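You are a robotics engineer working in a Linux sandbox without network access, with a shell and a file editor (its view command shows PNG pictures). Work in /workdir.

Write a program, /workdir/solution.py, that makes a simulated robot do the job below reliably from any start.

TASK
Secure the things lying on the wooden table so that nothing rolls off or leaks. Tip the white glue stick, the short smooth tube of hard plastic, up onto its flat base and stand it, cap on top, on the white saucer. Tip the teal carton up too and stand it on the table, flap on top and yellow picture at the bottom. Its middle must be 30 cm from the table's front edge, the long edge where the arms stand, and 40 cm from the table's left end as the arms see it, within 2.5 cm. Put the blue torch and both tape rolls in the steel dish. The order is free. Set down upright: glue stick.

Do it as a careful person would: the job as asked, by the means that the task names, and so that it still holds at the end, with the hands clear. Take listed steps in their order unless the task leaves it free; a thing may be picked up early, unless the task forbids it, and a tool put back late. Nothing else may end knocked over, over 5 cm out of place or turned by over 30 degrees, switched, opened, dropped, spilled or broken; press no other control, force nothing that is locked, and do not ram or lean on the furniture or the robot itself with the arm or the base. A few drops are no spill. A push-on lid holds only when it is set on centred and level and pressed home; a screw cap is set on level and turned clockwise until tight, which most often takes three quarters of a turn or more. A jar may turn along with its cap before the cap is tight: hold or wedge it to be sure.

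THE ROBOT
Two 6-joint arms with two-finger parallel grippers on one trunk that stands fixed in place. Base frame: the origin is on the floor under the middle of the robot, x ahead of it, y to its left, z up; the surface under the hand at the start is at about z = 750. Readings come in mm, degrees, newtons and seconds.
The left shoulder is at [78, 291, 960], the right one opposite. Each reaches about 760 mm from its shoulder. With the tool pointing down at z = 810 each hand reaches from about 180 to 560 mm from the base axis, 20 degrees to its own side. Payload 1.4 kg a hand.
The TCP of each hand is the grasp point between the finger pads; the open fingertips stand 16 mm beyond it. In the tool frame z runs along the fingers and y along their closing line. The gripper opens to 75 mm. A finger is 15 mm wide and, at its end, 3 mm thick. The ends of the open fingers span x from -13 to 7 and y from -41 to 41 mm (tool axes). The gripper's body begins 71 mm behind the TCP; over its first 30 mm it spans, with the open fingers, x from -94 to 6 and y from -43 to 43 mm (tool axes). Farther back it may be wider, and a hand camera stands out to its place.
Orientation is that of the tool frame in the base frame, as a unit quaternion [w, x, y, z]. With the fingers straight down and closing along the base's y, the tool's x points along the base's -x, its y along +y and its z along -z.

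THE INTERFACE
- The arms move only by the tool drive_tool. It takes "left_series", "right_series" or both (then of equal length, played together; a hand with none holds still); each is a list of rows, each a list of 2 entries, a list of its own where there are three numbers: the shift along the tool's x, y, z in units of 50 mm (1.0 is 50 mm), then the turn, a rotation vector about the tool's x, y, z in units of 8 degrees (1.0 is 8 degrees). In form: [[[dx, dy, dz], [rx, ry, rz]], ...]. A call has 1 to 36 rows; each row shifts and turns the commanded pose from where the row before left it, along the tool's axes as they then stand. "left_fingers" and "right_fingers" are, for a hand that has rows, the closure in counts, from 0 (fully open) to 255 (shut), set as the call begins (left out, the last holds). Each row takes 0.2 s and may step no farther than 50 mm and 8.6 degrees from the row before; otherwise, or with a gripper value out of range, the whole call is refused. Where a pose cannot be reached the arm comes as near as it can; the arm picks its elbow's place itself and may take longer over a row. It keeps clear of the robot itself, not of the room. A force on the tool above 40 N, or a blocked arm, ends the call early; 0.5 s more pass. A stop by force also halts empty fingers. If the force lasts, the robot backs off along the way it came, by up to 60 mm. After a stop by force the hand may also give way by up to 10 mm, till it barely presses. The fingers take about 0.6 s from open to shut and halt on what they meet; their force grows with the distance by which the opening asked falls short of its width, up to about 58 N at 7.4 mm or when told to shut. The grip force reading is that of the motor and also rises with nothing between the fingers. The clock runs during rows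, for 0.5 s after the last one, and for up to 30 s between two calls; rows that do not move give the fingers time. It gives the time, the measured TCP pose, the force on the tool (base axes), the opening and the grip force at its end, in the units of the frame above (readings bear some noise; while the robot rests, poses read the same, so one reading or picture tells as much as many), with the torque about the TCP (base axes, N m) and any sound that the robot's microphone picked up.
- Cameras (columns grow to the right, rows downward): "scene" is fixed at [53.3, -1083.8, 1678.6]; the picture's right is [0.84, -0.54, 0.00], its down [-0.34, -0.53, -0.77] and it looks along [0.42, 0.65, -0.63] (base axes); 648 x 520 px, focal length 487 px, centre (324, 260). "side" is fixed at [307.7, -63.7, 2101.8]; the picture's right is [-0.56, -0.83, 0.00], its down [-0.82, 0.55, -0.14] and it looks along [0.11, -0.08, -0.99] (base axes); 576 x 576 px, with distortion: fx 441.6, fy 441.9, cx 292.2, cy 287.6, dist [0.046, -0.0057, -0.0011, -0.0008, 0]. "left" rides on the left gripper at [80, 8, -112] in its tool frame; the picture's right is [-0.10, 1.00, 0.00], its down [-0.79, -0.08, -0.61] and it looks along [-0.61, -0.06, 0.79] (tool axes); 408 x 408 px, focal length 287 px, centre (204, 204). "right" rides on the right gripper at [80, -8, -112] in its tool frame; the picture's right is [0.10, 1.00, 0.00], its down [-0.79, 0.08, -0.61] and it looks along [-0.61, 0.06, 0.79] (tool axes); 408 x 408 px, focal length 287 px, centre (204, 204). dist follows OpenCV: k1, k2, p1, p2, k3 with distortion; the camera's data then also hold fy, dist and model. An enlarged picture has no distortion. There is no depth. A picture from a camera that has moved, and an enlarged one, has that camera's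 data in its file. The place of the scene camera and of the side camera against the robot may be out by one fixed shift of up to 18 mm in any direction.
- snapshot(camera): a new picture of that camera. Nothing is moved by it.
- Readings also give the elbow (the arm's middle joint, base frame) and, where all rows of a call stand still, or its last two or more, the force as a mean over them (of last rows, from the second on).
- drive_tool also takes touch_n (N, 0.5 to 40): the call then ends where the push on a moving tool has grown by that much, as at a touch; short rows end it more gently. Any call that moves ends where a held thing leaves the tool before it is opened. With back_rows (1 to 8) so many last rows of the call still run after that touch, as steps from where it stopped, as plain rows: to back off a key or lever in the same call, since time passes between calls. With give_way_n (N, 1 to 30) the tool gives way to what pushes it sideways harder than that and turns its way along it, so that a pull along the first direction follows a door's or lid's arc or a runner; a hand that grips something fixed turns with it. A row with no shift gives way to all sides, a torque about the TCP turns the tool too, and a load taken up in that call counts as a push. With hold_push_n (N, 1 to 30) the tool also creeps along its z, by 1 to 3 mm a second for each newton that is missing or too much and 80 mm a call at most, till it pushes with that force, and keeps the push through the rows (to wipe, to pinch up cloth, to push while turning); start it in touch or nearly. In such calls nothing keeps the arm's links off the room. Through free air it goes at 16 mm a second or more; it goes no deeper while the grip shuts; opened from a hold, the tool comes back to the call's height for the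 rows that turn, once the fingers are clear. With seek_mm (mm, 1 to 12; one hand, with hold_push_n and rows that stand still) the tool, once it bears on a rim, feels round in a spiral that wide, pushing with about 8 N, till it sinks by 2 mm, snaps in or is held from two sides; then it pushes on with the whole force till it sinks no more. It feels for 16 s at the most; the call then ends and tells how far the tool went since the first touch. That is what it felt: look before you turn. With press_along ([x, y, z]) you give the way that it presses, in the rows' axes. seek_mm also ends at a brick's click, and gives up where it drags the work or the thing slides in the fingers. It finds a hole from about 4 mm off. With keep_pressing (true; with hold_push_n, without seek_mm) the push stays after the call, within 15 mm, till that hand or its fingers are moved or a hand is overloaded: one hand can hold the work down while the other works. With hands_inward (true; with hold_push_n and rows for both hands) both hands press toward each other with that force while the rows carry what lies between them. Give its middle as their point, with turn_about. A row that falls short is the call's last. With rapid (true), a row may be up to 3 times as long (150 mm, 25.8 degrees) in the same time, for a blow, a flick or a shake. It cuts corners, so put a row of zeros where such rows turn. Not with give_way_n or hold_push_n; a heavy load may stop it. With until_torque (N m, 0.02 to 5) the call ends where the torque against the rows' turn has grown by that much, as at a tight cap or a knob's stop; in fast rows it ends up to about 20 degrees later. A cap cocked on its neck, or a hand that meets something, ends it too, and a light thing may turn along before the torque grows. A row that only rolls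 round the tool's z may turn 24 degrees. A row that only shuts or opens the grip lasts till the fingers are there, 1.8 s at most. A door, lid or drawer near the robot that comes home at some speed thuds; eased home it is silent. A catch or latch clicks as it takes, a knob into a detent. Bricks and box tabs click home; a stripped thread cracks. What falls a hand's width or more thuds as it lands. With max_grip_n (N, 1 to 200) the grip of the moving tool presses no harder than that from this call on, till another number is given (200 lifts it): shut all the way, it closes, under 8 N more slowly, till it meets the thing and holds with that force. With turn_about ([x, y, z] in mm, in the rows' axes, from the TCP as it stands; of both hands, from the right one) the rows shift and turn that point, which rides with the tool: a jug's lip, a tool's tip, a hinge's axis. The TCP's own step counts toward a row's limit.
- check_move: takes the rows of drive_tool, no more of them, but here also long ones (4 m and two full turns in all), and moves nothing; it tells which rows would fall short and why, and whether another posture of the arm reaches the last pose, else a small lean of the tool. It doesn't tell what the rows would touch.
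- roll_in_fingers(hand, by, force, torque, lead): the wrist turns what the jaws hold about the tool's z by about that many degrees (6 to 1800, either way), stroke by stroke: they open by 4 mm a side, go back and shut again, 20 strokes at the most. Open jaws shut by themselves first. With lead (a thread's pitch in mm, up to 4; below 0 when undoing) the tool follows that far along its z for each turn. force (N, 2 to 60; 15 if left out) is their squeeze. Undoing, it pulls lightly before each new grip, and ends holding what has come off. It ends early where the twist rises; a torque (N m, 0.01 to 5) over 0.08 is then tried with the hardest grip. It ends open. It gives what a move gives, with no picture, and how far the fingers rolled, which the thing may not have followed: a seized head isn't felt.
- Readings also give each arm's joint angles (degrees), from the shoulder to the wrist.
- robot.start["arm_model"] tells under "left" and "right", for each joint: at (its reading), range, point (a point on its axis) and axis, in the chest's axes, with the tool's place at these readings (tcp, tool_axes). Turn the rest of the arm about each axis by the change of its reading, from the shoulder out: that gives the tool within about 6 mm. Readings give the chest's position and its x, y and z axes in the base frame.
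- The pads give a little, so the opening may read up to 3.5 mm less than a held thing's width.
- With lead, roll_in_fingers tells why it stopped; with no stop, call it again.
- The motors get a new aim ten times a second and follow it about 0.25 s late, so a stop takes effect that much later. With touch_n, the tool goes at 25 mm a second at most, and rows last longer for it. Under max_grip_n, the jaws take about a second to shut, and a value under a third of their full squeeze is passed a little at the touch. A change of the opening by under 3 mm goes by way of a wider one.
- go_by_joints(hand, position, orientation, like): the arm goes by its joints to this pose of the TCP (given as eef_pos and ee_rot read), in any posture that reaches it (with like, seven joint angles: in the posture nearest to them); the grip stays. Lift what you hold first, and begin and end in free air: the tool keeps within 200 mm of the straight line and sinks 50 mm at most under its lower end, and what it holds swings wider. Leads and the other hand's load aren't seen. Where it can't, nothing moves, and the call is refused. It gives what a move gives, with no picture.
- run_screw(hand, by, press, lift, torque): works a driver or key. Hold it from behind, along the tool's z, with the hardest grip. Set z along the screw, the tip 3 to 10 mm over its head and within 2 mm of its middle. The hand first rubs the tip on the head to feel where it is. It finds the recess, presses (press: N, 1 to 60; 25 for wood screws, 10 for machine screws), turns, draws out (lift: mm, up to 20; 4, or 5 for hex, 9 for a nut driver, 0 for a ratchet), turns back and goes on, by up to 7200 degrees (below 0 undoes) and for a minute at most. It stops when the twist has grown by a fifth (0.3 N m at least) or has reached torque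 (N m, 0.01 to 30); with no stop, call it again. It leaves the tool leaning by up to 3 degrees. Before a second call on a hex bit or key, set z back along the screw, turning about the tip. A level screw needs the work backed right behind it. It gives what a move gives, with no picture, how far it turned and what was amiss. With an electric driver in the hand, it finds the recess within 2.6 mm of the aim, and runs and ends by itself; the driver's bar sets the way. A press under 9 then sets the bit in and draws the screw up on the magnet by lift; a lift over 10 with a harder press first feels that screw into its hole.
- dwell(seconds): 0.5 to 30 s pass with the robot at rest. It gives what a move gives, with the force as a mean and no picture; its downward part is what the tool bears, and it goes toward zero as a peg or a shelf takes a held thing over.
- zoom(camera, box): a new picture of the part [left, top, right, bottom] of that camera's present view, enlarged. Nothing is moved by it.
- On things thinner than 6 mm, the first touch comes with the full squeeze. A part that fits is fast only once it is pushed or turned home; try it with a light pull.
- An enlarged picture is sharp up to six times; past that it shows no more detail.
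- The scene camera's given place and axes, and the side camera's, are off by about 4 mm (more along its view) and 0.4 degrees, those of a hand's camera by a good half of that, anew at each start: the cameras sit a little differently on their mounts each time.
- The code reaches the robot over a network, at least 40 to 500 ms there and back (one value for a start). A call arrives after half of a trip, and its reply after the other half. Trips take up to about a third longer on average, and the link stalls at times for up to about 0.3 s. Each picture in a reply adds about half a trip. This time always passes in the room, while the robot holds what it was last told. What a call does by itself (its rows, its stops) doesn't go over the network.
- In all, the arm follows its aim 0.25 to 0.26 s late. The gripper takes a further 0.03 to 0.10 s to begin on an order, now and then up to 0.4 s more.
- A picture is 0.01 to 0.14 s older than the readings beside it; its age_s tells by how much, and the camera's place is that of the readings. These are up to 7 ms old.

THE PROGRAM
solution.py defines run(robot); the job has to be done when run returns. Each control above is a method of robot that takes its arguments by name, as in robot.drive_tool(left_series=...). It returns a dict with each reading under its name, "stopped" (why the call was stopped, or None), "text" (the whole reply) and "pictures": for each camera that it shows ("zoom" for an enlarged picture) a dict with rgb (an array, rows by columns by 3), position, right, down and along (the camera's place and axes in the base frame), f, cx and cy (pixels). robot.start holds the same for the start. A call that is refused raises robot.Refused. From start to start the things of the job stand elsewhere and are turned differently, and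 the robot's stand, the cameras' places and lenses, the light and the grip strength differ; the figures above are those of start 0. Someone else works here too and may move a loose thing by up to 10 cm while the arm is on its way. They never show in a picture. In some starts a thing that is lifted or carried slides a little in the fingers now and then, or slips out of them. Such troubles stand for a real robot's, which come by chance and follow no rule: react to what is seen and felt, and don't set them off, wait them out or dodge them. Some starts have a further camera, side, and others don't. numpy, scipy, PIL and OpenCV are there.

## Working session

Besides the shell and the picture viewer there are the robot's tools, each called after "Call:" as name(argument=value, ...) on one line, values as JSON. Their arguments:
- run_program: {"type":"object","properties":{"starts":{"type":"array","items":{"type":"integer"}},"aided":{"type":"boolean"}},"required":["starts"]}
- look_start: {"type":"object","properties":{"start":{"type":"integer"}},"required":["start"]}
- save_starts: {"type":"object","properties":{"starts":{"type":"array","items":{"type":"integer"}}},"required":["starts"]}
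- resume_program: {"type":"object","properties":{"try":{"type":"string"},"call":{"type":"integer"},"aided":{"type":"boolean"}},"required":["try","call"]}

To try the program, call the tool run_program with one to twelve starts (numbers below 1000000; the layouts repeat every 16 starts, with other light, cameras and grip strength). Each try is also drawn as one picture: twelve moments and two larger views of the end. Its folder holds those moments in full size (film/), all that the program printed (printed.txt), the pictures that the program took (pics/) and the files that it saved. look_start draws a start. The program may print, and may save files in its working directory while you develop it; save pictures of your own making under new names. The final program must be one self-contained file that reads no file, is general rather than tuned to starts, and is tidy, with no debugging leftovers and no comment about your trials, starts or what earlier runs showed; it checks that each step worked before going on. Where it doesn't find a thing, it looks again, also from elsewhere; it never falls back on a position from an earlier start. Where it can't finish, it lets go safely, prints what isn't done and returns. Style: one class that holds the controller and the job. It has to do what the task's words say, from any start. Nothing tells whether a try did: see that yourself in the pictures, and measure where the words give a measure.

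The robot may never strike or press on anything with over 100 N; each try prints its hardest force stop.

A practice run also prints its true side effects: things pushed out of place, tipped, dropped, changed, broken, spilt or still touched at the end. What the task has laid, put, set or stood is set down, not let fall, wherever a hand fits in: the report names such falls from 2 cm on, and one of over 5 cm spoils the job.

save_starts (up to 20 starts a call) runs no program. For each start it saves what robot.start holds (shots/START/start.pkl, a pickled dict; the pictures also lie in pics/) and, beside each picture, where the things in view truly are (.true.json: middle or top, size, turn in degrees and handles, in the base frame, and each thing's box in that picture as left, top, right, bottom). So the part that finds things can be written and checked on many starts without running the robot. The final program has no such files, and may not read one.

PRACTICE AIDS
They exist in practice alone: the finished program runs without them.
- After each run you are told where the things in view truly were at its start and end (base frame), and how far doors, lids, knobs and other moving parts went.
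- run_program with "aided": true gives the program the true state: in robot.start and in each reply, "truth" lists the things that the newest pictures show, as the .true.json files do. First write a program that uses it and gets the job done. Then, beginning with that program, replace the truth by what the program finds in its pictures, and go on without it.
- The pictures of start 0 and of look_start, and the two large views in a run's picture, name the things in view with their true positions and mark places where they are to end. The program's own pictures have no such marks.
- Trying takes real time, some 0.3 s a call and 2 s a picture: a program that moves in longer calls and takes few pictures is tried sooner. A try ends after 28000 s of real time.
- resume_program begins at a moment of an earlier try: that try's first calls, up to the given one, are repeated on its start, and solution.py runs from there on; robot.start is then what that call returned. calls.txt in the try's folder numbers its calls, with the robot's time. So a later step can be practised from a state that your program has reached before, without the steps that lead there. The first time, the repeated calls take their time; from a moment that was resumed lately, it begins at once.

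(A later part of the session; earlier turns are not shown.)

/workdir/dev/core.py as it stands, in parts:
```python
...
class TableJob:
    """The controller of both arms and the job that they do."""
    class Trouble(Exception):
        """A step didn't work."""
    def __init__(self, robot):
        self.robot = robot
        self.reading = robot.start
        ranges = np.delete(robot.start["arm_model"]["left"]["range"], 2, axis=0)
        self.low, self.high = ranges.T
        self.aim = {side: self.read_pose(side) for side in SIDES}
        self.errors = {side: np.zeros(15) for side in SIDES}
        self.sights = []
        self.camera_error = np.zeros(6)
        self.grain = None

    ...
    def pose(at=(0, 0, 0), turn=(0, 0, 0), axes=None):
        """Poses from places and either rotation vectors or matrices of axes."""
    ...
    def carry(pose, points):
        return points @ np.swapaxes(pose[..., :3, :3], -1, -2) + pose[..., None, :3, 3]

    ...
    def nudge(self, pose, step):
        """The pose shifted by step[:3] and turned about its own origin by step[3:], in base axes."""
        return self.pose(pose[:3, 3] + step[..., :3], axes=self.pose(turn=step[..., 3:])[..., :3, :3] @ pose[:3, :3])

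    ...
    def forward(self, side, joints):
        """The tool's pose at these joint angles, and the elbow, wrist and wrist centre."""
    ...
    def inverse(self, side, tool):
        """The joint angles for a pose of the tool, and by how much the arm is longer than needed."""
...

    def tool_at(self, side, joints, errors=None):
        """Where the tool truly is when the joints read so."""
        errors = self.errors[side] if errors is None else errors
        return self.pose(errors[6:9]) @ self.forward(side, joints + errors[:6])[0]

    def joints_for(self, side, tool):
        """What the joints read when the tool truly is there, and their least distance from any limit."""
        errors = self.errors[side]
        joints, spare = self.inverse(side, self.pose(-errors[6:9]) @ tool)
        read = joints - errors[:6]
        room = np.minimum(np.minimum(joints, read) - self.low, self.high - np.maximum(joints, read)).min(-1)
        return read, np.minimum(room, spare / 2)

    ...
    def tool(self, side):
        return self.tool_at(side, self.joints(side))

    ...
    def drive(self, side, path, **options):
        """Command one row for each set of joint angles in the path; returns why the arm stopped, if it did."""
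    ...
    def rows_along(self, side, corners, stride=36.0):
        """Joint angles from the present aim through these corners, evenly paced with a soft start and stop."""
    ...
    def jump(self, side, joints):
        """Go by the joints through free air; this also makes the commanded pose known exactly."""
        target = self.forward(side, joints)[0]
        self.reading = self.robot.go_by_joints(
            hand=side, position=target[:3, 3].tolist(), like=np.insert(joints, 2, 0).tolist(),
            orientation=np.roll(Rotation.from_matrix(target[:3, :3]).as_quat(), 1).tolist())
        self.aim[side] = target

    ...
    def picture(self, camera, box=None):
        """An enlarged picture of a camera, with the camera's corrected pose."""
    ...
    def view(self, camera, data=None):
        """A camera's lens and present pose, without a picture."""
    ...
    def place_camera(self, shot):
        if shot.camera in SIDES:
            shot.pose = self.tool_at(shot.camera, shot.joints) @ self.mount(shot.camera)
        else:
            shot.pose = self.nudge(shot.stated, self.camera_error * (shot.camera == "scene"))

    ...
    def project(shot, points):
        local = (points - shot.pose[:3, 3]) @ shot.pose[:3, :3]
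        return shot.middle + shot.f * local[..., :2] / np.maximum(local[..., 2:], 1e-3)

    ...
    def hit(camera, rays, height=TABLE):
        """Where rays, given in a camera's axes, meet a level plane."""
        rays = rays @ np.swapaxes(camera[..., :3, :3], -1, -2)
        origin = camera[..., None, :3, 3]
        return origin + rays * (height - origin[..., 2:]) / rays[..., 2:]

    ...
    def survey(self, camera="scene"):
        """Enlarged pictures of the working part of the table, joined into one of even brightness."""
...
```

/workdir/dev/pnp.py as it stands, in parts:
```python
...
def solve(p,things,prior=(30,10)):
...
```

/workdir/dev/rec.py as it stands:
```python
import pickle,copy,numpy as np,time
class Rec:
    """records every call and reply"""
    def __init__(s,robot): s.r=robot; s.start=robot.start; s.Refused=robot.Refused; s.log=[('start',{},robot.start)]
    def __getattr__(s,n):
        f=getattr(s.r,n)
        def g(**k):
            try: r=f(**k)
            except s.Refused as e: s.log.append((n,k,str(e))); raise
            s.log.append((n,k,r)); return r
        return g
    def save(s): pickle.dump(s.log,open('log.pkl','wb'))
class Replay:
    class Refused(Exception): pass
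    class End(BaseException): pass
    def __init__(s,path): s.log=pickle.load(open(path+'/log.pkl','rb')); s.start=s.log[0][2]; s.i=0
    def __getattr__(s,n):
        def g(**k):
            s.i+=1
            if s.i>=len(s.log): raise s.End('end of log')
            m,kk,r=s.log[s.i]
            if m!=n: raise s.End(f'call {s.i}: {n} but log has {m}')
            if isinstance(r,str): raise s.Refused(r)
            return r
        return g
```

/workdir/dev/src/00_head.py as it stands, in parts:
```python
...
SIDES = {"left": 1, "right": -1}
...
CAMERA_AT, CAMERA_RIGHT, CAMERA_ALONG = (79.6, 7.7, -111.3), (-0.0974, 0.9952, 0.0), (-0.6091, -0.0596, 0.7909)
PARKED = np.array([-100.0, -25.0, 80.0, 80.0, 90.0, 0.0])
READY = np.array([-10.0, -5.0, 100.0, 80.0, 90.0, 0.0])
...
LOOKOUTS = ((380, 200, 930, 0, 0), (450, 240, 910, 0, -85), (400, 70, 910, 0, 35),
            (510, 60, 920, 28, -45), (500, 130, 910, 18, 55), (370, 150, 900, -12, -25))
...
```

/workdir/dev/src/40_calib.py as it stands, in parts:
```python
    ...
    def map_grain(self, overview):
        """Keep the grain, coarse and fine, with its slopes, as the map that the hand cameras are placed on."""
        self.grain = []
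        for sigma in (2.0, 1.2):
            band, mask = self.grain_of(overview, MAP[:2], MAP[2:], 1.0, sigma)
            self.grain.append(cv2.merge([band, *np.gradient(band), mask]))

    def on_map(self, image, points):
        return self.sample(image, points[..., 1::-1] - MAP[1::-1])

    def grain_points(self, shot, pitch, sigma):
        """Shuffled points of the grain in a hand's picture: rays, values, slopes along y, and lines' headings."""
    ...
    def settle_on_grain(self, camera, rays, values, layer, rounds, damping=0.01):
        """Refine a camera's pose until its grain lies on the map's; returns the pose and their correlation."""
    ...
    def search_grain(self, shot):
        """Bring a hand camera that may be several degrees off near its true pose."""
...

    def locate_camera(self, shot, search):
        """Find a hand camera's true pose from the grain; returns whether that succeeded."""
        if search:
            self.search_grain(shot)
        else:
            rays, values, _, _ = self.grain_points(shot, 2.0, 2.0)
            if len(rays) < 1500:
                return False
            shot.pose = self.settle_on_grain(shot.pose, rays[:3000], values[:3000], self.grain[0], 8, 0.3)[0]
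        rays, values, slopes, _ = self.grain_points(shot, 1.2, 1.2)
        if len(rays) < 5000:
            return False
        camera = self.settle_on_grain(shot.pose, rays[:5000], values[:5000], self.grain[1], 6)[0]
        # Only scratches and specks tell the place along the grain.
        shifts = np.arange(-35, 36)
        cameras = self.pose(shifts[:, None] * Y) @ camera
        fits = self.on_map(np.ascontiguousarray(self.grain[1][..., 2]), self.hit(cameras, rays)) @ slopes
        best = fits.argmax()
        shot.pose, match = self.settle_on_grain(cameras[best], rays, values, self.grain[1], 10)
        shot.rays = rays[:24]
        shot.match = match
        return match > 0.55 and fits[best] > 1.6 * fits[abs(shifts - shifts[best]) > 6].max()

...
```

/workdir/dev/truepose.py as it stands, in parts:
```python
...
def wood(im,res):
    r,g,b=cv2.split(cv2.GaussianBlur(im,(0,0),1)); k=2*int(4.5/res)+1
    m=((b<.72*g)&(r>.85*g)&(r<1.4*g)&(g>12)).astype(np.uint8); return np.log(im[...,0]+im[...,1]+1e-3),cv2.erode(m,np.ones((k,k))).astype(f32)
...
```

```bash
cd /workdir; python3 - <<'E'
import re
p='dev/src/40_calib.py'; s=open(p).read()
a=s.index('    def locate_camera'); 
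new='''    def locate_camera(self, shot, overview):
        """Find a hand camera's true pose from the grain and note what it tells; returns whether that succeeded."""
        rays, values, _, _ = self.grain_points(shot, 2.0, 2.0)
        if len(rays) < 1500:
            return False
        shot.pose = self.settle_on_grain(shot.pose, rays[:3000], values[:3000], self.grain[0], 8, 0.3)[0]
        rays, values, slopes, _ = self.grain_points(shot, 1.2, 1.2)
        if len(rays) < 5000:
            return False
        camera = self.settle_on_grain(shot.pose, rays[:5000], values[:5000], self.grain[1], 6)[0]
        # Only scratches and specks tell the place along the grain.
        shifts = np.arange(-35, 36)
        cameras = self.pose(shifts[:, None] * Y) @ camera
        fits = self.on_map(np.ascontiguousarray(self.grain[1][..., 2]), self.hit(cameras, rays)) @ slopes
        best = fits.argmax()
        shot.pose, match = self.settle_on_grain(cameras[best], rays, values, self.grain[1], 10)
        shot.rays = rays[:40]
        points = self.hit(shot.pose, shot.rays)
        shot.seen = (points - overview.pose[:3, 3]) @ overview.pose[:3, :3]
        # How shifts of those points, each across the grain and all together along it, tell the tool's error.
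        mount = self.mount(shot.camera)
        nudged = self.nudge(shot.pose @ np.linalg.inv(mount), np.diag([0.8] * 3 + [0.15] * 3)) @ mount
        shot.gain = np.linalg.pinv(self.shifts_on_grain(self.hit(nudged, shot.rays) - points))
        return match > 0.55 and fits[best] > 1.6 * fits[abs(shifts - shifts[best]) > 6].max()

    @staticmethod
    def shifts_on_grain(shifts):
        return np.concatenate([shifts[..., 0], shifts[..., 1].mean(-1, keepdims=True)], -1)

    def learn_from(self, shot, overview, known=True):
        """Place a hand's picture on the map and, if that works, keep it for the calibration."""
        for search in (False, True)[not known:]:
            self.place_camera(shot)
            if search:
                self.search_grain(shot)
            if self.locate_camera(shot, overview):
                self.sights.append(shot)
                return True
        return False

    def find_fingertips(self, side, shots):
        """The rays to the open fingers' tips, which are the part of all these pictures that is never wood."""
        stack = np.array([shot.rgb for shot in shots])
        yellow = np.sort((stack @ [1, 1, -2]).astype(np.float32), 0)[-2]
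        shot = SimpleNamespace(**{**vars(shots[0]), "pose": self.mount(side, np.zeros(15))})
        for tip in FINGERTIPS:
            left, top = self.project(shot, tip).astype(int) - 16
            part = cv2.resize(yellow[top:top + 40, left:left + 32], None, fx=4, fy=4, interpolation=cv2.INTER_CUBIC)
            labels = cv2.connectedComponents(np.uint8(part < (np.median(part[:16]) + np.percentile(part, 4)) / 2))[1]
            rows, columns = np.nonzero(labels == np.bincount(labels.ravel(), minlength=2)[1:].argmax() + 1)
            end = columns[rows < rows.min(initial=999) + 8]
            if len(end) and rows.min() > 8 and np.ptp(end) < 36:
                spot = np.array([left + (end.mean() + 0.5) / 4, top + rows.min() / 4]) - 0.5
                self.fingertips[side].append((tip, (spot - shot.middle) / shot.f))

    def fit_errors(self, sides, overview, camera_too=False):
        """Fit the joints' zeros, the shoulders' places and the cameras' mounts, and if asked the overview's camera."""
        spread = np.r_[[1.0] * 3, [4.0] * 3, [15.0] * 3, [2.5] * 3, [0.25] * 3]
        stacks = [[np.array([getattr(shot, name) for shot in self.sights if shot.camera == side])
                   for name in ("joints", "rays", "seen", "gain")] for side in sides]

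        def misfit(values):
            parts = [values[-6:] / ([10.0] * 3 + [0.4] * 3)]
            above = self.nudge(overview.stated, values[-6:]) if camera_too else overview.pose
            for side, errors, (joints, rays, seen, gain) in zip(sides, values[:-6].reshape(-1, 15), stacks):
                mount = self.mount(side, errors)
                shifts = self.hit(self.tool_at(side, joints, errors) @ mount, rays) - self.hit(above, seen)
                parts += [errors / spread, (self.shifts_on_grain(shifts)[:, None] @ gain).ravel()]
                for tip, ray in self.fingertips[side]:
                    local = (tip - mount[:3, 3]) @ mount[:3, :3]
                    parts.append((local[:2] / local[2] - ray) / 0.002)
            return np.concatenate(parts)

        start = np.concatenate([self.errors[side] for side in sides] + [self.camera_error])
        values = least_squares(misfit, start, loss="soft_l1", f_scale=2, x_scale="jac", ftol=1e-4).x
        self.errors.update(zip(sides, values[:-6].reshape(-1, 15)))
        if camera_too:
            self.camera_error = values[-6:]

    def looking_down(self, at, lean=0.0, heading=0.0):
        """The tool at a place, leaning forward from straight down and then turned about the vertical."""
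        return self.pose(at, heading * Z) @ self.pose(turn=(180 - lean) * Y)

    def calibrate(self, overview):
        """Look at the table from several postures of each arm and learn the arms' and the overview's errors."""
        self.map_grain(overview)
        for side, sign in SIDES.items():
            self.jump(side, READY)
            shots, placed = [], 0
            for x, y, z, lean, heading in LOOKOUTS:
                target = self.looking_down([x, sign * y, z], lean, sign * heading)
                self.drive(side, self.rows_along(side, self.inverse(side, target)[0]))
                shots.append(self.picture(side))
                if self.learn_from(shots[-1], overview, placed > 1):
                    placed += 1
                    self.fit_errors([side], overview)
            self.drive(side, self.rows_along(side, [READY, PARKED]))
            if placed < 3:
                raise self.Trouble(f"the {side} hand's camera can't be placed over the table")
            self.find_fingertips(side, shots)
        self.fit_errors(list(SIDES), overview, camera_too=True)
        self.place_camera(overview)
        self.map_grain(overview)
        shots, self.sights = self.sights, []
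        for shot in shots:
            self.learn_from(shot, overview)
        self.fit_errors(list(SIDES), overview, camera_too=True)
        self.place_camera(overview)
'''
open(p,'w').write(s[:a]+new)
p='dev/src/00_head.py'; s=open(p).read()
s=s.replace('PARKED =','FINGERTIPS = np.array([[6.3, -39, 16], [6.3, 39, 16]])\nPARKED =').replace('        self.sights = []\n','        self.sights = []\n        self.fingertips = {side: [] for side in SIDES}\n')
open(p,'w').write(s)
E
cd dev; cat src/*.py > core.py; cd ..; cat > dev/t7.py <<'E'
import sys; sys.path.insert(0,'dev')
from core import *
from rec import *
import time
np.set_printoptions(precision=2,suppress=True,linewidth=200)
R=Replay(sys.argv[1]); j=TableJob(R)
for side in SIDES: j.jump(side,READY); j.drive(side,j.rows_along(side,PARKED))
t=time.time(); ov=j.survey(); print('survey',time.time()-t,ov.size,R.i)
j.calibrate(ov); print('calib',time.time()-t,len(j.sights),j.camera_error); print(j.errors); print({s:[r*287+203.5 for t,r in v] for s,v in j.fingertips.items()})
def resid(s):
    sh=j.hit(j.tool_at(s.camera,s.joints)@j.mount(s.camera),s.rays)-j.hit(ov.pose,s.seen)
    return j.shifts_on_grain(sh)@s.gain*([.8]*3+[.15]*3)
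for s in j.sights: print(s.camera,resid(s))
import json,pnp
st=int(sys.argv[1].split('start')[1]); print(pnp.solve(R.start['pictures']['scene'],json.load(open(f'shots/{st}/pics/000_scene.true.json'))['things'],(30,.4))[0])
pickle.dump((j.errors,j.camera_error,ov,R.i,j.grain),open(sys.argv[1]+'/cal.pkl','wb'))
j.map_grain(ov)
for n,k,r in R.log[R.i:]:
    if n in('drive_tool','go_by_joints'): j.reading=r
    if n=='zoom' and k['camera']=='left':
        s=j.view('left',r['pictures']['zoom']); s.rgb=r['pictures']['zoom']['rgb'].astype(np.float32)
        if j.learn_from(s,ov): print('val',resid(s))
    if k.get('touch_n')==6: T=j.tool('left'); print('touch',T[:3,3],j.carry(T,np.array([[6.3,39,16],[6.3,-39,16],[0,39,16],[-13,39,12]]))[:,2])
E
python3 dev/t7.py runs/006_start37
```

```text
survey 1.077697515487671 [1123 1107] 10Traceback (most recent call last):
  File "/workdir/dev/t7.py", line 9, in <module>
    j.calibrate(ov); print('calib',time.time()-t,len(j.sights),j.camera_error); print(j.errors); print({s:[r*287+203.5 for t,r in v] for s,v in j.fingertips.items()})
    ~~~~~~~~~~~^^^^
  File "/workdir/dev/core.py", line 467, in calibrate
    self.fit_errors([side], overview)
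    ~~~~~~~~~~~~~~~^^^^^^^^^^^^^^^^^^
  File "/workdir/dev/core.py", line 446, in fit_errors
    values = least_squares(misfit, start, loss="soft_l1", f_scale=2, x_scale="jac", ftol=1e-4).x
             ~~~~~~~~~~~~~^^^^^^^^^^^^^^^^^^^^^^^^^^^^^^^^^^^^^^^^^^^^^^^^^^^^^^^^^^^^^^^^^^^^
    return func(*args, **kwargs)
    vector_fun = VectorFunction(
        fun_wrapped,
    ...<6 lines>...
        workers=workers
    )
    self._update_fun()
    ~~~~~~~~~~~~~~~~^^
    self.f = self.fun_wrapped(xp_copy(self.x))
             ~~~~~~~~~~~~~~~~^^^^^^^^^^^^^^^^^
    return np.atleast_1d(self.fun(x))
                         ~~~~~~~~^^^
    return self.f(x, *self.args, **self.kwargs)
           ~~~~~~^^^^^^^^^^^^^^^^^^^^^^^^^^^^^^
  File "/workdir/dev/core.py", line 440, in misfit
    for tip, ray in self.fingertips[side]:
                    ^^^^^^^^^^^^^^^
AttributeError: 'TableJob' object has no attribute 'fingertips'
```

```bash
cd /workdir; sed -i 's/^        self.sights = \[\]$/        self.sights = []\n        self.fingertips = {side: [] for side in SIDES}/' dev/src/10_geo.py; cd dev; cat src/*.py > core.py; cd ..; python3 dev/t7.py runs/006_start37
```

```text
survey 0.9226295948028564 [1123 1107] 10
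calib 27.351866006851196 12 [-5.39  0.24  1.32 -0.2   0.09 -0.3 ]
{'left': array([-0.2 ,  0.16, -1.17, -1.8 , -2.52,  1.87, -5.31,  5.99, -1.29,  0.28, -3.28,  0.22, -0.28,  0.06,  0.13]), 'right': array([ 0.58,  0.21, -0.48,  4.08,  1.59,  1.37, 20.52, -6.57, -0.79, -1.35, -1.54,  3.41, -0.14, -0.1 , -0.01])}
{'left': [array([132.22, 172.51]), array([286.37, 158.27])], 'right': [array([127.19, 158.77]), array([284.6 , 172.51])]}
left [ 0.05  0.02 -0.85  0.02  0.16  0.04]
left [ 0.4  -0.4  -0.27  0.06  0.05  0.11]
left [-0.42 -0.47  0.05 -0.05  0.08 -0.14]
left [ 0.63 -0.23  0.18 -0.42 -0.3  -0.05]
left [ 0.78  1.04  0.44  0.14 -0.22  0.29]
left [-2.27  0.15  0.3   0.04  0.32 -0.29]
right [ 0.28  1.1  -0.94  0.03  0.04  0.29]
right [ 0.2  -0.23  0.48 -0.05 -0.07 -0.06]
right [-1.02 -0.06 -0.24  0.04  0.27 -0.01]
right [ 0.82 -0.26  0.06  0.54 -0.18 -0.07]
right [ 0.97 -1.82 -0.59 -0.07 -0.26 -0.08]
right [-1.85  1.03  1.35 -0.19  0.3   0.11]
[-23.21   1.82   7.51  -0.05  -0.32  -0.07]
val [-1.06 -0.79 -0.67  0.15 -0.2  -0.19]
val [-0.68  0.09  0.74  0.11 -0.1  -0.21]
val [ 0.48  0.55  0.37 -0.01  0.12  0.11]
val [0.86 5.53 6.   0.15 0.68 0.36]
val [ 1.23  1.64  0.08 -0.6   0.09 -0.06]
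val [-1.42 -0.18  0.94  0.24  0.02 -0.15]
val [-0.24 -0.02  0.88 -0.09 -0.1   0.2 ]
touch [522.27 -16.44 771.62] [754.38 754.88 757.58 767.61]
touch [474.31 295.03 766.95] [751.11 750.69 751.16 755.27]
```

```bash
cd /workdir; cat > dev/t11.py <<'E'
import sys; sys.path.insert(0,'dev')
from core import *
from rec import *
import time,os
np.set_printoptions(precision=2,suppress=True,linewidth=200)
def gather37():
    R=Replay('runs/006_start37'); j=TableJob(R)
    for side in SIDES: j.jump(side,READY); j.drive(side,j.rows_along(side,PARKED))
    ov=j.survey(); j.calibrate(ov); j.map_grain(ov)
    for n,k,r in R.log[R.i:]:
        if n in('drive_tool','go_by_joints'): j.reading=r
        if n=='zoom' and k['camera']=='left':
            s=j.view('left',r['pictures']['zoom']); s.rgb=r['pictures']['zoom']['rgb'].astype(np.float32); j.learn_from(s,ov)
    return j,ov
def gather5():
    log=pickle.load(open('runs/003_start5/log.pkl','rb')); Zs=[r for k,r in log if k=='zoom_scene']
    print(len(Zs),[ (z['pictures']['zoom']['f'],z['pictures']['zoom']['cx'],z['pictures']['zoom']['cy']) for z in Zs])
    j=TableJob(SimpleNamespace(start=log[0][1]))
    whole=j.view('scene'); scale=3; joined=SimpleNamespace(**vars(whole)); joined.f=whole.f*3; joined.middle=whole.middle*3; joined.size=whole.size*3
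    total, weight = np.zeros((*joined.size[::-1], 3), np.float32), np.zeros(joined.size[::-1], np.float32)
    for z in Zs:
        shot=j.view('scene',z['pictures']['zoom']); shot.rgb=z['pictures']['zoom']['rgb'].astype(np.float32)
        ratio = joined.f / shot.f
        warp = np.c_[ratio * np.eye(2), joined.middle - ratio * shot.middle]
        fade = np.minimum.outer(*[np.minimum(np.arange(n), np.arange(n)[::-1]) for n in shot.size[::-1]])
        fade = cv2.warpAffine(np.clip(fade - 1, 0, 20).astype(np.float32), warp, tuple(joined.size))
        rgb = cv2.warpAffine(shot.rgb, warp, tuple(joined.size), flags=cv2.INTER_CUBIC)
        shared = (fade > 0) & (weight > 0)
        if shared.sum() > 200: rgb *= (total[shared] / weight[shared, None]).sum() / rgb[shared].sum()
        total += rgb * fade[..., None]; weight += fade
    joined.rgb = np.maximum(total, 0) / np.maximum(weight, 1e-6)[..., None]; ov=joined
    j.map_grain(ov); sh={s:[] for s in SIDES}
    for k,r in log:
        if k in('go','drive'): j.reading=r
        if k.startswith('hand'):
            side=k[5:]; s=j.view(side,r['pictures']['zoom']); s.rgb=r['pictures']['zoom']['rgb'].astype(np.float32); sh[side].append(s)
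            if j.learn_from(s,ov,len(sh[side])>2) and len(sh[side])<7: j.fit_errors([side],ov)
    for side in SIDES: j.find_fingertips(side,sh[side][:6])
    j.fit_errors(list(SIDES),ov,True); j.place_camera(ov); j.map_grain(ov); shots,j.sights=j.sights,[]
    for s in shots: j.learn_from(s,ov)
    j.fit_errors(list(SIDES),ov,True); j.place_camera(ov)
    return j,ov
for name,g in(('37',gather37),('5',gather5)):
    j,ov=g()
    for s in j.sights: s.rgb=None
    pickle.dump((j.robot.start,j.errors,j.camera_error,j.sights,j.fingertips,ov),open(f'dev/sights{name}.pkl','wb')); print(name,len(j.sights),j.errors,j.camera_error)
E
time python3 dev/t11.py
```

```text
37 19 {'left': array([-0.2 ,  0.16, -1.17, -1.8 , -2.52,  1.87, -5.31,  5.99, -1.29,  0.28, -3.28,  0.22, -0.28,  0.06,  0.13]), 'right': array([ 0.58,  0.21, -0.48,  4.08,  1.59,  1.37, 20.52, -6.57, -0.79, -1.35, -1.54,  3.41, -0.14, -0.1 , -0.01])} [-5.39  0.24  1.32 -0.2   0.09 -0.3 ]
6 [(2258.7, 306.9, 614.3), (1913.2, 226.1, 208.6), (1490.1, 160.2, -130.0), (2369.6, 838.8, 566.1), (1812.5, 696.5, 146.0), (1675.4, 643.0, -210.8)]
5 64 {'left': array([-0.3 ,  0.27, -0.36, -2.59, -2.55,  1.73, -8.1 ,  2.15,  1.4 ,  1.75,  0.85,  0.22, -0.03, -0.19,  0.03]), 'right': array([ 0.23,  0.03, -0.28,  4.16,  1.76,  1.25, 16.45, -4.71, -2.16,  2.12, -1.45, -3.57, -0.06, -0.1 ,  0.1 ])} [-2.97  1.12 -5.73 -0.49 -0.09 -0.33]
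real	2m1.133s
user	1m43.336s
sys	0m9.675s
```

```bash
cd /workdir; cat > dev/t12.py <<'E'
import sys; sys.path.insert(0,'dev')
from core import *
import pickle,core
np.set_printoptions(precision=2,suppress=True,linewidth=220)
def torque(j,side,q):
    def U(q):
        T,L=j.forward(side,q); e,w,c=np.moveaxis(L[...,2],-1,0)
        h=j.carry(T,np.array([[-35,0,-95.]]))[...,0,2]
        return 9.81e-3*(1.4*e/2+1.0*(e+w)/2+.45*(w+c)/2+.4*c+.7*h)
    return -(U(q[:,None]+np.eye(6)*.01)-U(q)[:,None])/np.radians(.01)
for name in('37','5'):
  start,errors,ce,sights,tips,ov=pickle.load(open(f'dev/sights{name}.pkl','rb'))
  j=TableJob(SimpleNamespace(start=start))
  st={s:[np.array([getattr(x,n) for x in sights if x.camera==s]) for n in('joints','rays','seen','gain')] for s in SIDES}
  tq={s:torque(j,s,st[s][0]) for s in SIDES}
  spread = np.r_[[1.0] * 3, [4.0] * 3, [15.0] * 3, [2.5] * 3, [0.25] * 3]
  for lab,use in(('none',[0,0,0,0,0]),('flex',[1,0,0,0,0]),('sign',[0,1,0,0,0]),('gain',[0,0,1,0,0]),('basetilt',[0,0,0,1,0]),('flex+sign',[1,1,0,0,0]),('flex+tilt',[1,0,0,1,0]),('flex+tool',[1,0,0,0,1]),('all',[1,1,1,1,1])):
    def res(v,rep=False):
        parts=[v[30:36]/([10.]*3+[.4]*3),v[36:]/np.r_[[1.]*6,[1.]*6,[2.]*12,[1.]*6,[3.]*12]]; above=j.nudge(ov.stated,v[30:36]); out=[]
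        for i,s in enumerate(SIDES):
            e=v[15*i:15*i+15]; q,rays,seen,gain=st[s]; m=j.mount(s,e)
            qq=q+use[0]*v[36:42]*tq[s]+use[1]*v[42:48]*np.tanh(tq[s]/.1)+use[2]*v[48+6*i:54+6*i]*(q-[0,20,80,70,90,0])/100
            T=j.tool_at(s,qq,e); c=np.array([60,300*SIDES[s],960.]); T=j.pose(c,use[3]*v[60+3*i:63+3*i])@j.pose(-c)@T@j.pose(use[4]*v[66+6*i:69+6*i],use[4]*v[69+6*i:72+6*i])
            r=(j.shifts_on_grain(j.hit(T@m,rays)-j.hit(above,seen))[:,None]@gain)[:,0]; out.append(r*([.8]*3+[.15]*3)); parts+=[e/spread,r.ravel()]
            for tip,ray in tips[s]:
                l=(tip-m[:3,3])@m[:3,:3]; parts.append((l[:2]/l[2]-ray)/.002)
        return np.vstack(out) if rep else np.concatenate(parts)
    S=least_squares(res,np.r_[errors['left'],errors['right'],ce,np.zeros(42)],loss='soft_l1',f_scale=2,x_scale='jac',ftol=1e-4); v=S.x; r=res(v,True)
    print(name,lab,'cost %.0f'%S.cost,'rms',np.sqrt((r**2).mean(0)),'max',abs(r).max(0))
    if lab in('flex','flex+sign','all'): print('    ',v[:15],'\n    ',v[15:30],v[30:36],'\n    flex',v[36:42],'sign',v[42:48],*( ('\n    gain',v[48:60],'tilt',v[60:66],'tool',v[66:]) if lab=='all' else ()))
E
time python3 dev/t12.py
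```

```text
37 none cost 96 rms [0.95 1.45 1.19 0.23 0.24 0.17] max [2.14 5.55 3.67 0.58 0.67 0.33]
37 flex cost 75 rms [0.72 1.5  0.96 0.11 0.25 0.16] max [1.51 5.51 2.99 0.22 1.   0.29]
     [ -0.25  -1.8   -0.64  -0.7   -2.5    1.91  -1.04   6.33 -10.14  -0.14  -3.17   0.99  -0.23   0.07   0.12] 
     [ 0.52 -0.77 -0.11  4.33  1.65  1.2  22.14 -1.69 -3.44 -1.79 -1.6   3.87 -0.18 -0.05 -0.02] [-8.03 -2.01 -3.05 -0.08  0.05 -0.24] 
    flex [ 0.    0.08 -0.09  0.65  1.84  0.02] sign [-0.  0. -0. -0.  0.  0.]
37 sign cost 74 rms [0.71 1.4  1.04 0.1  0.26 0.16] max [1.69 4.99 2.94 0.22 0.98 0.29]
37 gain cost 73 rms [0.72 1.48 1.03 0.11 0.23 0.15] max [1.52 5.46 3.51 0.31 0.89 0.3 ]
37 basetilt cost 90 rms [0.96 1.48 1.04 0.21 0.23 0.15] max [2.15 5.68 3.17 0.52 0.64 0.29]
37 flex+sign cost 70 rms [0.68 1.39 1.02 0.1  0.23 0.16] max [1.46 5.08 3.35 0.25 0.89 0.29]
     [ -0.27  -0.91  -0.42  -0.64  -2.47   1.91  -0.76   6.89 -11.04  -0.26  -3.11   0.96  -0.21   0.12   0.15] 
     [ 0.6  -0.12  0.11  4.61  1.68  1.33 23.43 -0.35 -5.98 -1.88 -1.69  3.88 -0.22 -0.02 -0.05] [-8.56 -2.86 -4.8  -0.05  0.03 -0.27] 
    flex [ 0.    0.08 -0.07  0.33 -0.05  0.  ] sign [ 0.   -1.08 -0.31  0.14  0.36  0.01]
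37 flex+tilt cost 72 rms [0.74 1.51 0.86 0.12 0.24 0.14] max [1.52 5.66 2.62 0.29 0.95 0.28]
37 flex+tool cost 72 rms [0.72 1.48 0.95 0.11 0.24 0.16] max [1.52 5.49 2.9  0.23 0.98 0.3 ]
37 all cost 57 rms [0.67 1.45 0.93 0.1  0.14 0.11] max [1.48 5.5  3.39 0.31 0.5  0.22]
     [ -0.11  -0.91  -0.94  -0.78  -2.91   1.53   1.57   9.55 -10.26  -0.08  -2.65   1.12  -0.03   0.01   0.18] 
     [ 0.26  0.59  0.36  3.26  1.5   0.65 25.53  2.48 -1.53 -1.8  -1.02  3.72  0.06  0.   -0.02] [-10.59  -5.41  -3.     0.21  -0.12  -0.15] 
    flex [ 0.   -0.01  0.09  0.67 -0.05  0.05] sign [ 0.   -0.27 -0.52  0.18  0.29  0.53] 
    gain [-1.05  1.61  0.8   1.63 -0.27 -0.08  0.47  0.47  0.72  0.84 -0.75  0.05] tilt [ 0.5  -0.13  0.11 -0.15 -0.1   0.26] tool [-0.05 -0.5   0.18 -0.2   0.09 -0.47 -1.16 -0.14 -2.05 -0.3  -0.08  0.48]
5 none cost 203 rms [0.8  0.75 0.74 0.19 0.2  0.14] max [1.93 2.06 3.   0.41 0.53 0.38]
5 flex cost 144 rms [0.6  0.76 0.66 0.15 0.15 0.13] max [1.51 2.4  2.85 0.43 0.62 0.44]
     [ -0.41  -0.05  -0.02  -2.66  -2.57   1.66 -10.4    1.75   2.04   1.53   0.82   0.7   -0.05  -0.06   0.04] 
     [ 0.32 -0.33  0.16  4.01  1.72  1.32 15.   -4.23 -1.33  1.74 -1.43 -3.23 -0.05  0.06  0.1 ] [-1.6   1.09 -7.87 -0.51  0.18 -0.28] 
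    flex [-0.    0.03 -0.04  0.86  0.8   0.63] sign [ 0. -0. -0. -0.  0.  0.]
5 sign cost 147 rms [0.63 0.75 0.7  0.16 0.15 0.13] max [1.69 2.36 3.05 0.4  0.66 0.45]
5 gain cost 154 rms [0.67 0.77 0.67 0.14 0.17 0.13] max [1.49 2.39 2.89 0.42 0.63 0.44]
5 basetilt cost 198 rms [0.79 0.75 0.72 0.18 0.2  0.14] max [1.96 2.13 3.   0.42 0.54 0.38]
5 flex+sign cost 137 rms [0.58 0.76 0.67 0.15 0.14 0.13] max [1.6  2.44 2.9  0.41 0.6  0.46]
     [-0.42  0.04  0.   -2.64 -2.59  1.62 -9.89  1.58  1.63  1.49  0.79  0.67 -0.06 -0.03  0.03] 
     [ 0.27 -0.18  0.09  4.08  1.72  1.29 15.04 -4.   -1.68  1.71 -1.38 -3.15 -0.02  0.06  0.1 ] [-1.81  1.06 -8.28 -0.53  0.13 -0.3 ] 
    flex [-0.    0.03 -0.07  0.91  0.07  0.03] sign [ 0.   -0.15  0.1  -0.01  0.23  0.28]
5 flex+tilt cost 126 rms [0.59 0.72 0.64 0.12 0.15 0.13] max [1.43 2.34 2.85 0.39 0.7  0.46]
5 flex+tool cost 140 rms [0.59 0.76 0.66 0.15 0.15 0.13] max [1.38 2.4  2.91 0.42 0.58 0.44]
5 all cost 120 rms [0.56 0.72 0.64 0.12 0.14 0.13] max [1.32 2.36 2.88 0.36 0.62 0.52]
     [-0.26 -0.16  0.13 -2.76 -2.58  1.23 -7.35  2.97  1.5   1.42  0.84  0.8  -0.05  0.04  0.03] 
     [ 0.19  0.07 -0.08  4.19  1.71  0.91 17.87 -2.22 -3.74  1.92 -1.26 -2.95  0.02  0.01  0.01] [-3.72 -0.34 -4.46 -0.27 -0.1  -0.24] 
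    flex [ 0.    0.04 -0.04  0.78  0.66  0.03] sign [-0.   -0.09  0.05  0.01  0.13  0.31] 
    gain [ 0.18 -0.29 -0.12 -0.23 -0.14  0.02 -0.11 -0.03  0.15  0.22  0.12 -0.  ] tilt [ 0.07 -0.16  0.26  0.3  -0.47  0.19] tool [ 0.1  -0.33 -0.6   0.   -0.02 -0.43 -0.09  0.05 -0.73 -0.05 -0.    0.47]
real	0m40.907s
user	0m37.905s
sys	0m0.370s
```

```bash
cd /workdir; python3 - <<'E'
p='dev/src/10_geo.py'; s=open(p).read()
s=s.replace('''    def tool_at(self, side, joints, errors=None):''','''    @staticmethod
    def sag(joints):
        """How far the wrist's joints give under the hand's weight."""
        slope, swing = np.radians(joints[..., 1:4].sum(-1, keepdims=True)), np.radians(joints[..., 4:5])
        return ((0.77 + 0.39 * np.sin(swing)) * np.sin(slope) * np.eye(6)[3]
                - 0.39 * np.cos(swing) * np.cos(slope) * np.eye(6)[4])

    def tool_at(self, side, joints, errors=None):''')
s=s.replace("self.forward(side, joints + errors[:6])[0]","self.forward(side, joints + errors[:6] + self.sag(joints))[0]")
s=s.replace("read = joints - errors[:6]\n","read = joints - errors[:6] - self.sag(joints - errors[:6])\n")
open(p,'w').write(s)
E
cd dev; cat src/*.py > core.py; cd ..; python3 dev/t7.py runs/006_start37 | tail -24
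cat > dev/t13.py <<'E'
import sys; sys.path.insert(0,'dev')
from core import *
from rec import *
np.set_printoptions(precision=2,suppress=True,linewidth=220)
R=Replay('runs/006_start37'); j=TableJob(R); aim=dict(j.aim); prev={s:(j.joints(s),j.joints(s)) for s in SIDES}
for i,(n,k,r) in enumerate(R.log):
    if n=='go_by_joints':
        s=k['hand']; aim[s]=j.pose(k['position'],axes=Rotation.from_quat(np.roll(k['orientation'],-1)).as_matrix())
    elif n=='drive_tool':
        s='left' if 'left_series' in k else 'right'
        for a,b in k[s+'_series']: aim[s]=aim[s]@j.pose(np.array(a)*50,np.array(b)*8)
    else: continue
    if r['stopped']: break
    j.reading=r; q=j.joints(s); c=j.inverse(s,aim[s])[0]
    print(i,n[0],s[0],'dc',(c-prev[s][0]).round(1),'lag',c-q,'dq',(q-prev[s][1]).round(1) if abs(q-prev[s][1]).max()<5 else '');prev[s]=(c,q)
E
python3 dev/t13.py
```

```text
{'left': array([-0.42,  0.18, -0.56, -2.47, -2.48,  1.67, -5.58,  6.68,  1.62,  0.08, -3.33,  0.7 , -0.29,  0.04,  0.09]), 'right': array([ 0.38,  0.2 , -0.11,  3.62,  1.62,  1.08, 20.54, -1.52,  0.75, -1.63, -1.55,  3.96, -0.16, -0.11,  0.01])}
{'left': [array([132.22, 172.51]), array([286.37, 158.27])], 'right': [array([127.19, 158.77]), array([284.6 , 172.51])]}
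left [ 0.07  0.07 -0.62  0.02  0.1  -0.  ]
left [ 0.49 -0.36 -0.16  0.02 -0.    0.09]
left [-0.14 -0.7   0.04 -0.01 -0.01 -0.15]
left [-0.18  0.37 -0.02 -0.09  0.05  0.03]
left [ 0.91  1.15  0.68  0.08 -0.1   0.24]
left [-1.28 -0.4   0.06 -0.09  0.05 -0.32]
right [ 0.16  1.18 -0.43 -0.    0.01  0.26]
right [ 0.24 -0.29  0.54 -0.06 -0.13 -0.03]
right [-0.69  0.22 -0.24  0.09  0.18  0.03]
right [ 0.11 -1.19 -0.27  0.21  0.09 -0.09]
right [ 1.11 -1.72 -0.25 -0.08 -0.11 -0.07]
right [-0.98  2.    0.69 -0.05 -0.    0.1 ]
[-23.21   1.82   7.51  -0.05  -0.32  -0.07]
val [-0.29 -0.9  -0.54  0.1  -0.29 -0.24]
val [-0.12 -0.72  0.7  -0.01 -0.25 -0.22]
val [ 0.85  0.26  0.45 -0.03  0.02  0.08]
val [-2.56  7.52  5.6   0.3   1.56 -0.1 ]
val [ 0.37  1.59  0.01 -0.24  0.07  0.08]
val [ 0.11 -1.02  0.77  0.15 -0.17 -0.18]
val [ 0.28 -0.36  0.94 -0.04 -0.19  0.22]
touch [520.85 -12.14 771.13] [753.98 754.26 757.12 767.08]
touch [473.28 297.52 767.22] [751.38 750.93 751.44 755.57]
1 g l dc [-35.7 -12.1  11.1  -4.1   0.5 -25.6] lag [ 0.1  -0.6   0.59  0.19 -0.01 -0.13] dq 
2 d l dc [-90. -20. -20.   0.   0.   0.] lag [ 0.03 -0.14 -0.37 -0.2  -0.25 -0.11] dq 
3 g r dc [-40.5 -19.4  11.9   3.2   0.5 -30.4] lag [-0.4  -0.44  0.29  0.36 -0.26 -0.15] dq 
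4 d r dc [-90. -20. -20.   0.   0.   0.] lag [-0.29  0.22 -0.38  0.45  0.49  0.1 ] dq 
11 g l dc [90. 20. 20.  0.  0. -0.] lag [0.13 0.21 0.37 0.35 0.55 0.45] dq 
12 d l dc [ 25.4  28.9 -13.1 -10.8   0.   15.4] lag [ 0.16  0.42 -0.27 -0.37  0.06  0.27] dq 
14 d l dc [ -0.6   7.4  -6.5  -0.9   0.  -85.6] lag [-0.17  0.7  -0.62  0.07 -0.05 -0.36] dq 
16 d l dc [ 13.8   5.1  -8.1   3.    0.  133.8] lag [ 0.31  0.24  0.02 -0.17  0.08  0.28] dq 
18 d l dc [ -1.9   2.8  -5.4 -24.2  -8.5 -79.9] lag [-0.06  0.36  0.15 -0.7  -0.24 -0.2 ] dq 
20 d l dc [ -4.4   7.5 -13.3  28.5  26.   92.9] lag [-0.13  0.38 -0.27  0.21  0.54  0.06] dq 
22 d l dc [  3.4  -7.3  19.2   4.1 -17.7 -76. ] lag [ 0.24 -0.83  0.46 -0.16 -0.27 -0.27] dq 
24 d l dc [-125.7  -64.5    7.1    0.4    0.1   -0.7] lag [-0.09 -0.06 -0.43 -0.18 -0.25  0.02] dq 
25 g r dc [90. 20. 20.  0.  0. -0.] lag [ 0.15  0.27  0.33  0.19 -0.43 -0.39] dq 
26 d r dc [ 25.4  28.9 -13.1 -10.8   0.   15.4] lag [ 0.08  0.49 -0.38 -0.11  0.    0.19] dq 
28 d r dc [ -0.6   7.4  -6.5  -0.9   0.  -85.6] lag [-0.24  0.56 -0.28 -0.07 -0.15 -0.18] dq 
30 d r dc [ 13.8   5.1  -8.1   3.    0.  133.8] lag [ 0.24  0.48 -0.17  0.18  0.15  0.22] dq 
32 d r dc [ -1.9   2.8  -5.4 -24.2  -8.5 -79.9] lag [-0.16  0.67 -0.5  -0.1  -0.42 -0.34] dq 
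34 d r dc [ -4.4   7.5 -13.3  28.5  26.   92.9] lag [-0.15  0.5  -0.43  0.62  0.36  0.46] dq 
36 d r dc [  3.4  -7.3  19.2   4.1 -17.7 -76. ] lag [ 0.1  -1.17  0.7  -0.09 -0.35 -0.42] dq 
38 d r dc [-125.7  -64.5    7.1    0.4    0.1   -0.7] lag [ 0.11 -0.22 -0.29  0.2   0.48  0.01] dq 
39 d l dc [90. 20. 20. -0. -0.  0.] lag [0.26 0.43 0.23 0.07 0.29 0.14] dq 
40 d l dc [ 34.2  52.9 -44.   -1.2   2.7  22.1] lag [ 0.14  0.55 -0.28 -0.15  0.39  0.25] dq 
44 d l dc [  7.4  -5.6   9.8  -4.2  -0.  -82.6] lag [ 0.07 -0.71  0.09 -0.   -0.08 -0.33] dq 
48 d l dc [-10.4  -1.4   2.3  -1.    0.  124.6] lag [-0.07 -0.46 -0.44  0.3   0.24  0.34] dq 
52 d l dc [  7.2 -32.1  59.7 -77.4   6.2 -60.6] lag [ 0.   -0.39  0.15 -0.36  0.1  -0.4 ] dq 
56 d l dc [-13.1  17.9 -32.5  49.8 -49.3 -74.5] lag [-0.28  0.89 -1.18  1.02 -0.63 -0.5 ] dq 
60 d l dc [ 14.6  40.9 -74.4  57.4  46.6  49.1] lag [  3.41  11.73 -21.06  15.53  10.63  10.99] dq 
64 d l dc [ -1.6 -19.2  33.9 -24.1  -3.5   3.1] lag [ 3.77  3.31 -7.69  8.46 11.78 10.07] dq 
68 d l dc [  7.8 -38.3  78.1 -94.4  30.4  36.9] lag [ 6.34 -0.41 -4.51  9.63 16.69 -2.26] dq 
72 d l dc [-15.4  12.9 -29.8  71.5 -30.4 -19.5] lag [ 5.26 -2.24 -2.47  7.63 12.18 11.31] dq 
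73 d l dc [ 0.4 -0.7 -1.4 -1.5  0.9  1.2] lag [ 5.61 -2.96 -2.63  7.29 13.15 11.24] dq [ 0.1  0.  -1.2 -1.1 -0.   1.3]
74 d l dc [-0.1  1.4  1.5  2.8  0.  -2.7] lag [ 5.34 -2.05 -1.9   7.61 12.34 11.48] dq [ 0.2  0.5  0.8  2.4  0.8 -3. ]
75 d l dc [ 0.8 -2.1  0.6 -2.3  0.1  1.6] lag [ 5.88 -2.97 -2.09  7.35 12.79 11.64] dq [ 0.2 -1.2  0.7 -2.  -0.3  1.5]
76 d l dc [-1.7  1.2 -2.1 -0.2 -0.6  0.3] lag [ 5.23 -2.3  -2.42  7.15 12.76 11.32] dq [-1.   0.5 -1.8  0.  -0.5  0.6]
77 d l dc [ 0.9 -0.1  2.9  2.6  0.   0. ] lag [ 5.62 -2.55 -1.73  7.7  12.21 11.83] dq [ 0.6  0.1  2.2  2.   0.6 -0.5]
78 d l dc [ 0.2  0.  -2.6 -0.8 -0.5 -1. ] lag [ 5.62 -2.55 -2.33  7.12 12.37 11.37] dq [ 0.2  0.  -2.  -0.2 -0.6 -0.6]
79 d l dc [-0.6  1.5  2.4 -1.1  0.1  0. ] lag [ 5.09 -2.35 -1.44  7.33 12.42 11.5 ] dq [-0.1  1.3  1.5 -1.3  0.1 -0.1]
80 d l dc [ 0.3 -1.7 -1.6  1.6 -1.   0.9] lag [ 5.45 -3.3  -2.5   7.35 11.97 12.  ] dq [-0.  -0.7 -0.6  1.6 -0.6  0.4]
81 d l dc [-1.5  1.5  1.2 -2.   1.9 -1.7] lag [ 4.77 -2.77 -1.3   7.24 12.85 10.93] dq [-0.8  1.  -0.  -1.8  1.1 -0.6]
82 d l dc [ 0.8 -2.  -1.   1.7 -1.9 -0. ] lag [ 5.54 -3.49 -2.09  7.32 12.18 11.43] dq [-0.  -1.3 -0.2  1.6 -1.3 -0.5]
83 d l dc [ 0.2  0.1 -1.1 -0.6  0.2  1.9] lag [ 5.58 -3.07 -2.56  7.32 12.6  11.82] dq [ 0.2 -0.3 -0.6 -0.6 -0.2  1.5]
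84 d l dc [-0.6  2.2  0.8 -1.4  1.   0.8] lag [ 5.02 -2.12 -1.7   7.37 13.   11.2 ] dq [-0.   1.3 -0.  -1.5  0.6  1.4]
85 d l dc [ 0.7  0.   0.4  1.  -0.   0.2] lag [ 5.31 -2.57 -1.54  7.69 12.78 11.43] dq [ 0.4  0.5  0.2  0.6  0.2 -0. ]
86 d l dc [ 1.5 -1.5  0.8  0.2 -0.3 -0.6] lag [ 5.64 -2.86 -2.15  7.82 12.41 11.27] dq [ 1.2 -1.2  1.4  0.1  0.1 -0.5]
87 d l dc [-1.6  0.8 -0.1  1.3 -1.2 -0.2] lag [ 4.77 -2.55 -1.78  7.18 11.56 11.67] dq [-0.7  0.5 -0.5  1.9 -0.4 -0.6]
88 d l dc [ 1.5  0.7 -2.1 -0.2  2.6  0.7] lag [ 5.29 -2.   -2.54  7.39 12.52 11.5 ] dq [ 1.   0.1 -1.3 -0.4  1.6  0.9]
89 d l dc [  5.1  14.8 -19.5 -41.3  -3.8  -4. ] lag [ 3.09  1.97 -4.49  7.51 14.72 -2.28] dq 
90 d l dc [-1.1  1.4  1.2  1.  -0.1 -0.8] lag [ 2.17  1.07 -2.87  7.38 14.65 -2.34] dq [-0.1  2.3 -0.5  1.1  0.  -0.7]
91 d l dc [ 2.  -0.1 -1.9 -0.9 -0.1  2.1] lag [ 2.82  0.98 -4.4   7.56 14.65 -2.03] dq [ 1.3 -0.1 -0.3 -1.  -0.1  1.8]
92 d l dc [-2.3 -0.6  1.  -1.5  0.8 -2.7] lag [ 2.45  0.46 -3.34  7.43 14.73 -2.97] dq [-1.9 -0.1 -0.  -1.4  0.8 -1.8]
93 d l dc [ 2.2 -0.7  0.9  0.1  0.4  0.2] lag [ 2.96  0.38 -3.44  7.74 14.94 -2.56] dq [ 1.6 -0.6  1.  -0.2  0.2 -0.3]
94 d l dc [-1.2 -0.2  0.1  1.5 -1.7  0.5] lag [ 2.42  0.27 -3.68  8.63 14.13 -2.25] dq [-0.7 -0.1  0.3  0.6 -0.9  0.2]
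95 d l dc [ 1.6 -0.6 -2.5 -0.8  1.   0.9] lag [ 3.33  1.02 -5.05  8.18 14.95 -2.8 ] dq [ 0.7 -1.4 -1.1 -0.4  0.2  1.5]
96 d l dc [-0.2  1.   0.5  0.4  0.7  0.2] lag [ 3.    1.99 -4.55  8.28 15.01 -2.54] dq [ 0.1  0.  -0.   0.3  0.6 -0. ]
97 d l dc [ 0.4 -0.6  0.8  0.5  0.1 -1.4] lag [ 3.16  1.5  -4.05  8.5  14.83 -2.7 ] dq [ 0.3 -0.1  0.3  0.3  0.3 -1.3]
98 d l dc [-1.7  1.6 -1.5  0.7 -1.3  2.1] lag [ 2.33  1.7  -4.09  7.91 14.25 -2.06] dq [-0.8  1.4 -1.5  1.3 -0.7  1.4]
99 d l dc [-1.2 -1.6  0.1 -0.5 -0.4 -0.4] lag [ 2.89  0.17 -3.95  7.79 14.76 -2.68] dq [-1.7 -0.1 -0.  -0.4 -0.9  0.2]
100 d l dc [ 2.8 -0.7  2.4 -1.8  0.3 -0.8] lag [ 3.24  0.74 -3.75  7.49 14.93 -2.75] dq [ 2.5 -1.3  2.2 -1.5  0.1 -0.7]
101 d l dc [-1.4  2.5 -0.3  0.7 -0.3  1.3] lag [ 2.17  1.73 -3.96  8.12 14.45 -2.09] dq [-0.3  1.6 -0.1  0.1  0.1  0.6]
102 d l dc [ 1.2 -1.4 -1.3  2.1  0.1 -2. ] lag [ 3.09  0.78 -4.73  8.32 14.71 -2.59] dq [ 0.3 -0.4 -0.5  1.9 -0.1 -1.5]
103 d l dc [-0.   0.9  1.  -0.1  1.8  1.7] lag [ 2.87  1.72 -3.97  8.21 15.21 -1.5 ] dq [ 0.2 -0.   0.2  0.   1.3  0.6]
104 d l dc [-0.1 -1.7 -1.6 -0.9 -0.6 -1.7] lag [ 3.05  0.86 -4.79  7.73 14.79 -2.85] dq [-0.2 -0.8 -0.8 -0.4 -0.2 -0.4]
105 d l dc [-1.4  2.   1.3 -0.3 -1.6  1.1] lag [ 2.19  1.62 -3.66  8.19 14.15 -1.87] dq [-0.5  1.2  0.1 -0.7 -0.9  0.1]
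106 d l dc [  8.5  11.8 -30.   31.6   5.7   6.5] lag [  2.88   8.46 -12.32  11.15  14.3    2.04] dq 
107 d l dc [  0.    1.6   8.4 -10.    0.    0. ] lag [ 1.75  6.86 -8.18  9.04 13.71  1.09] dq 
```

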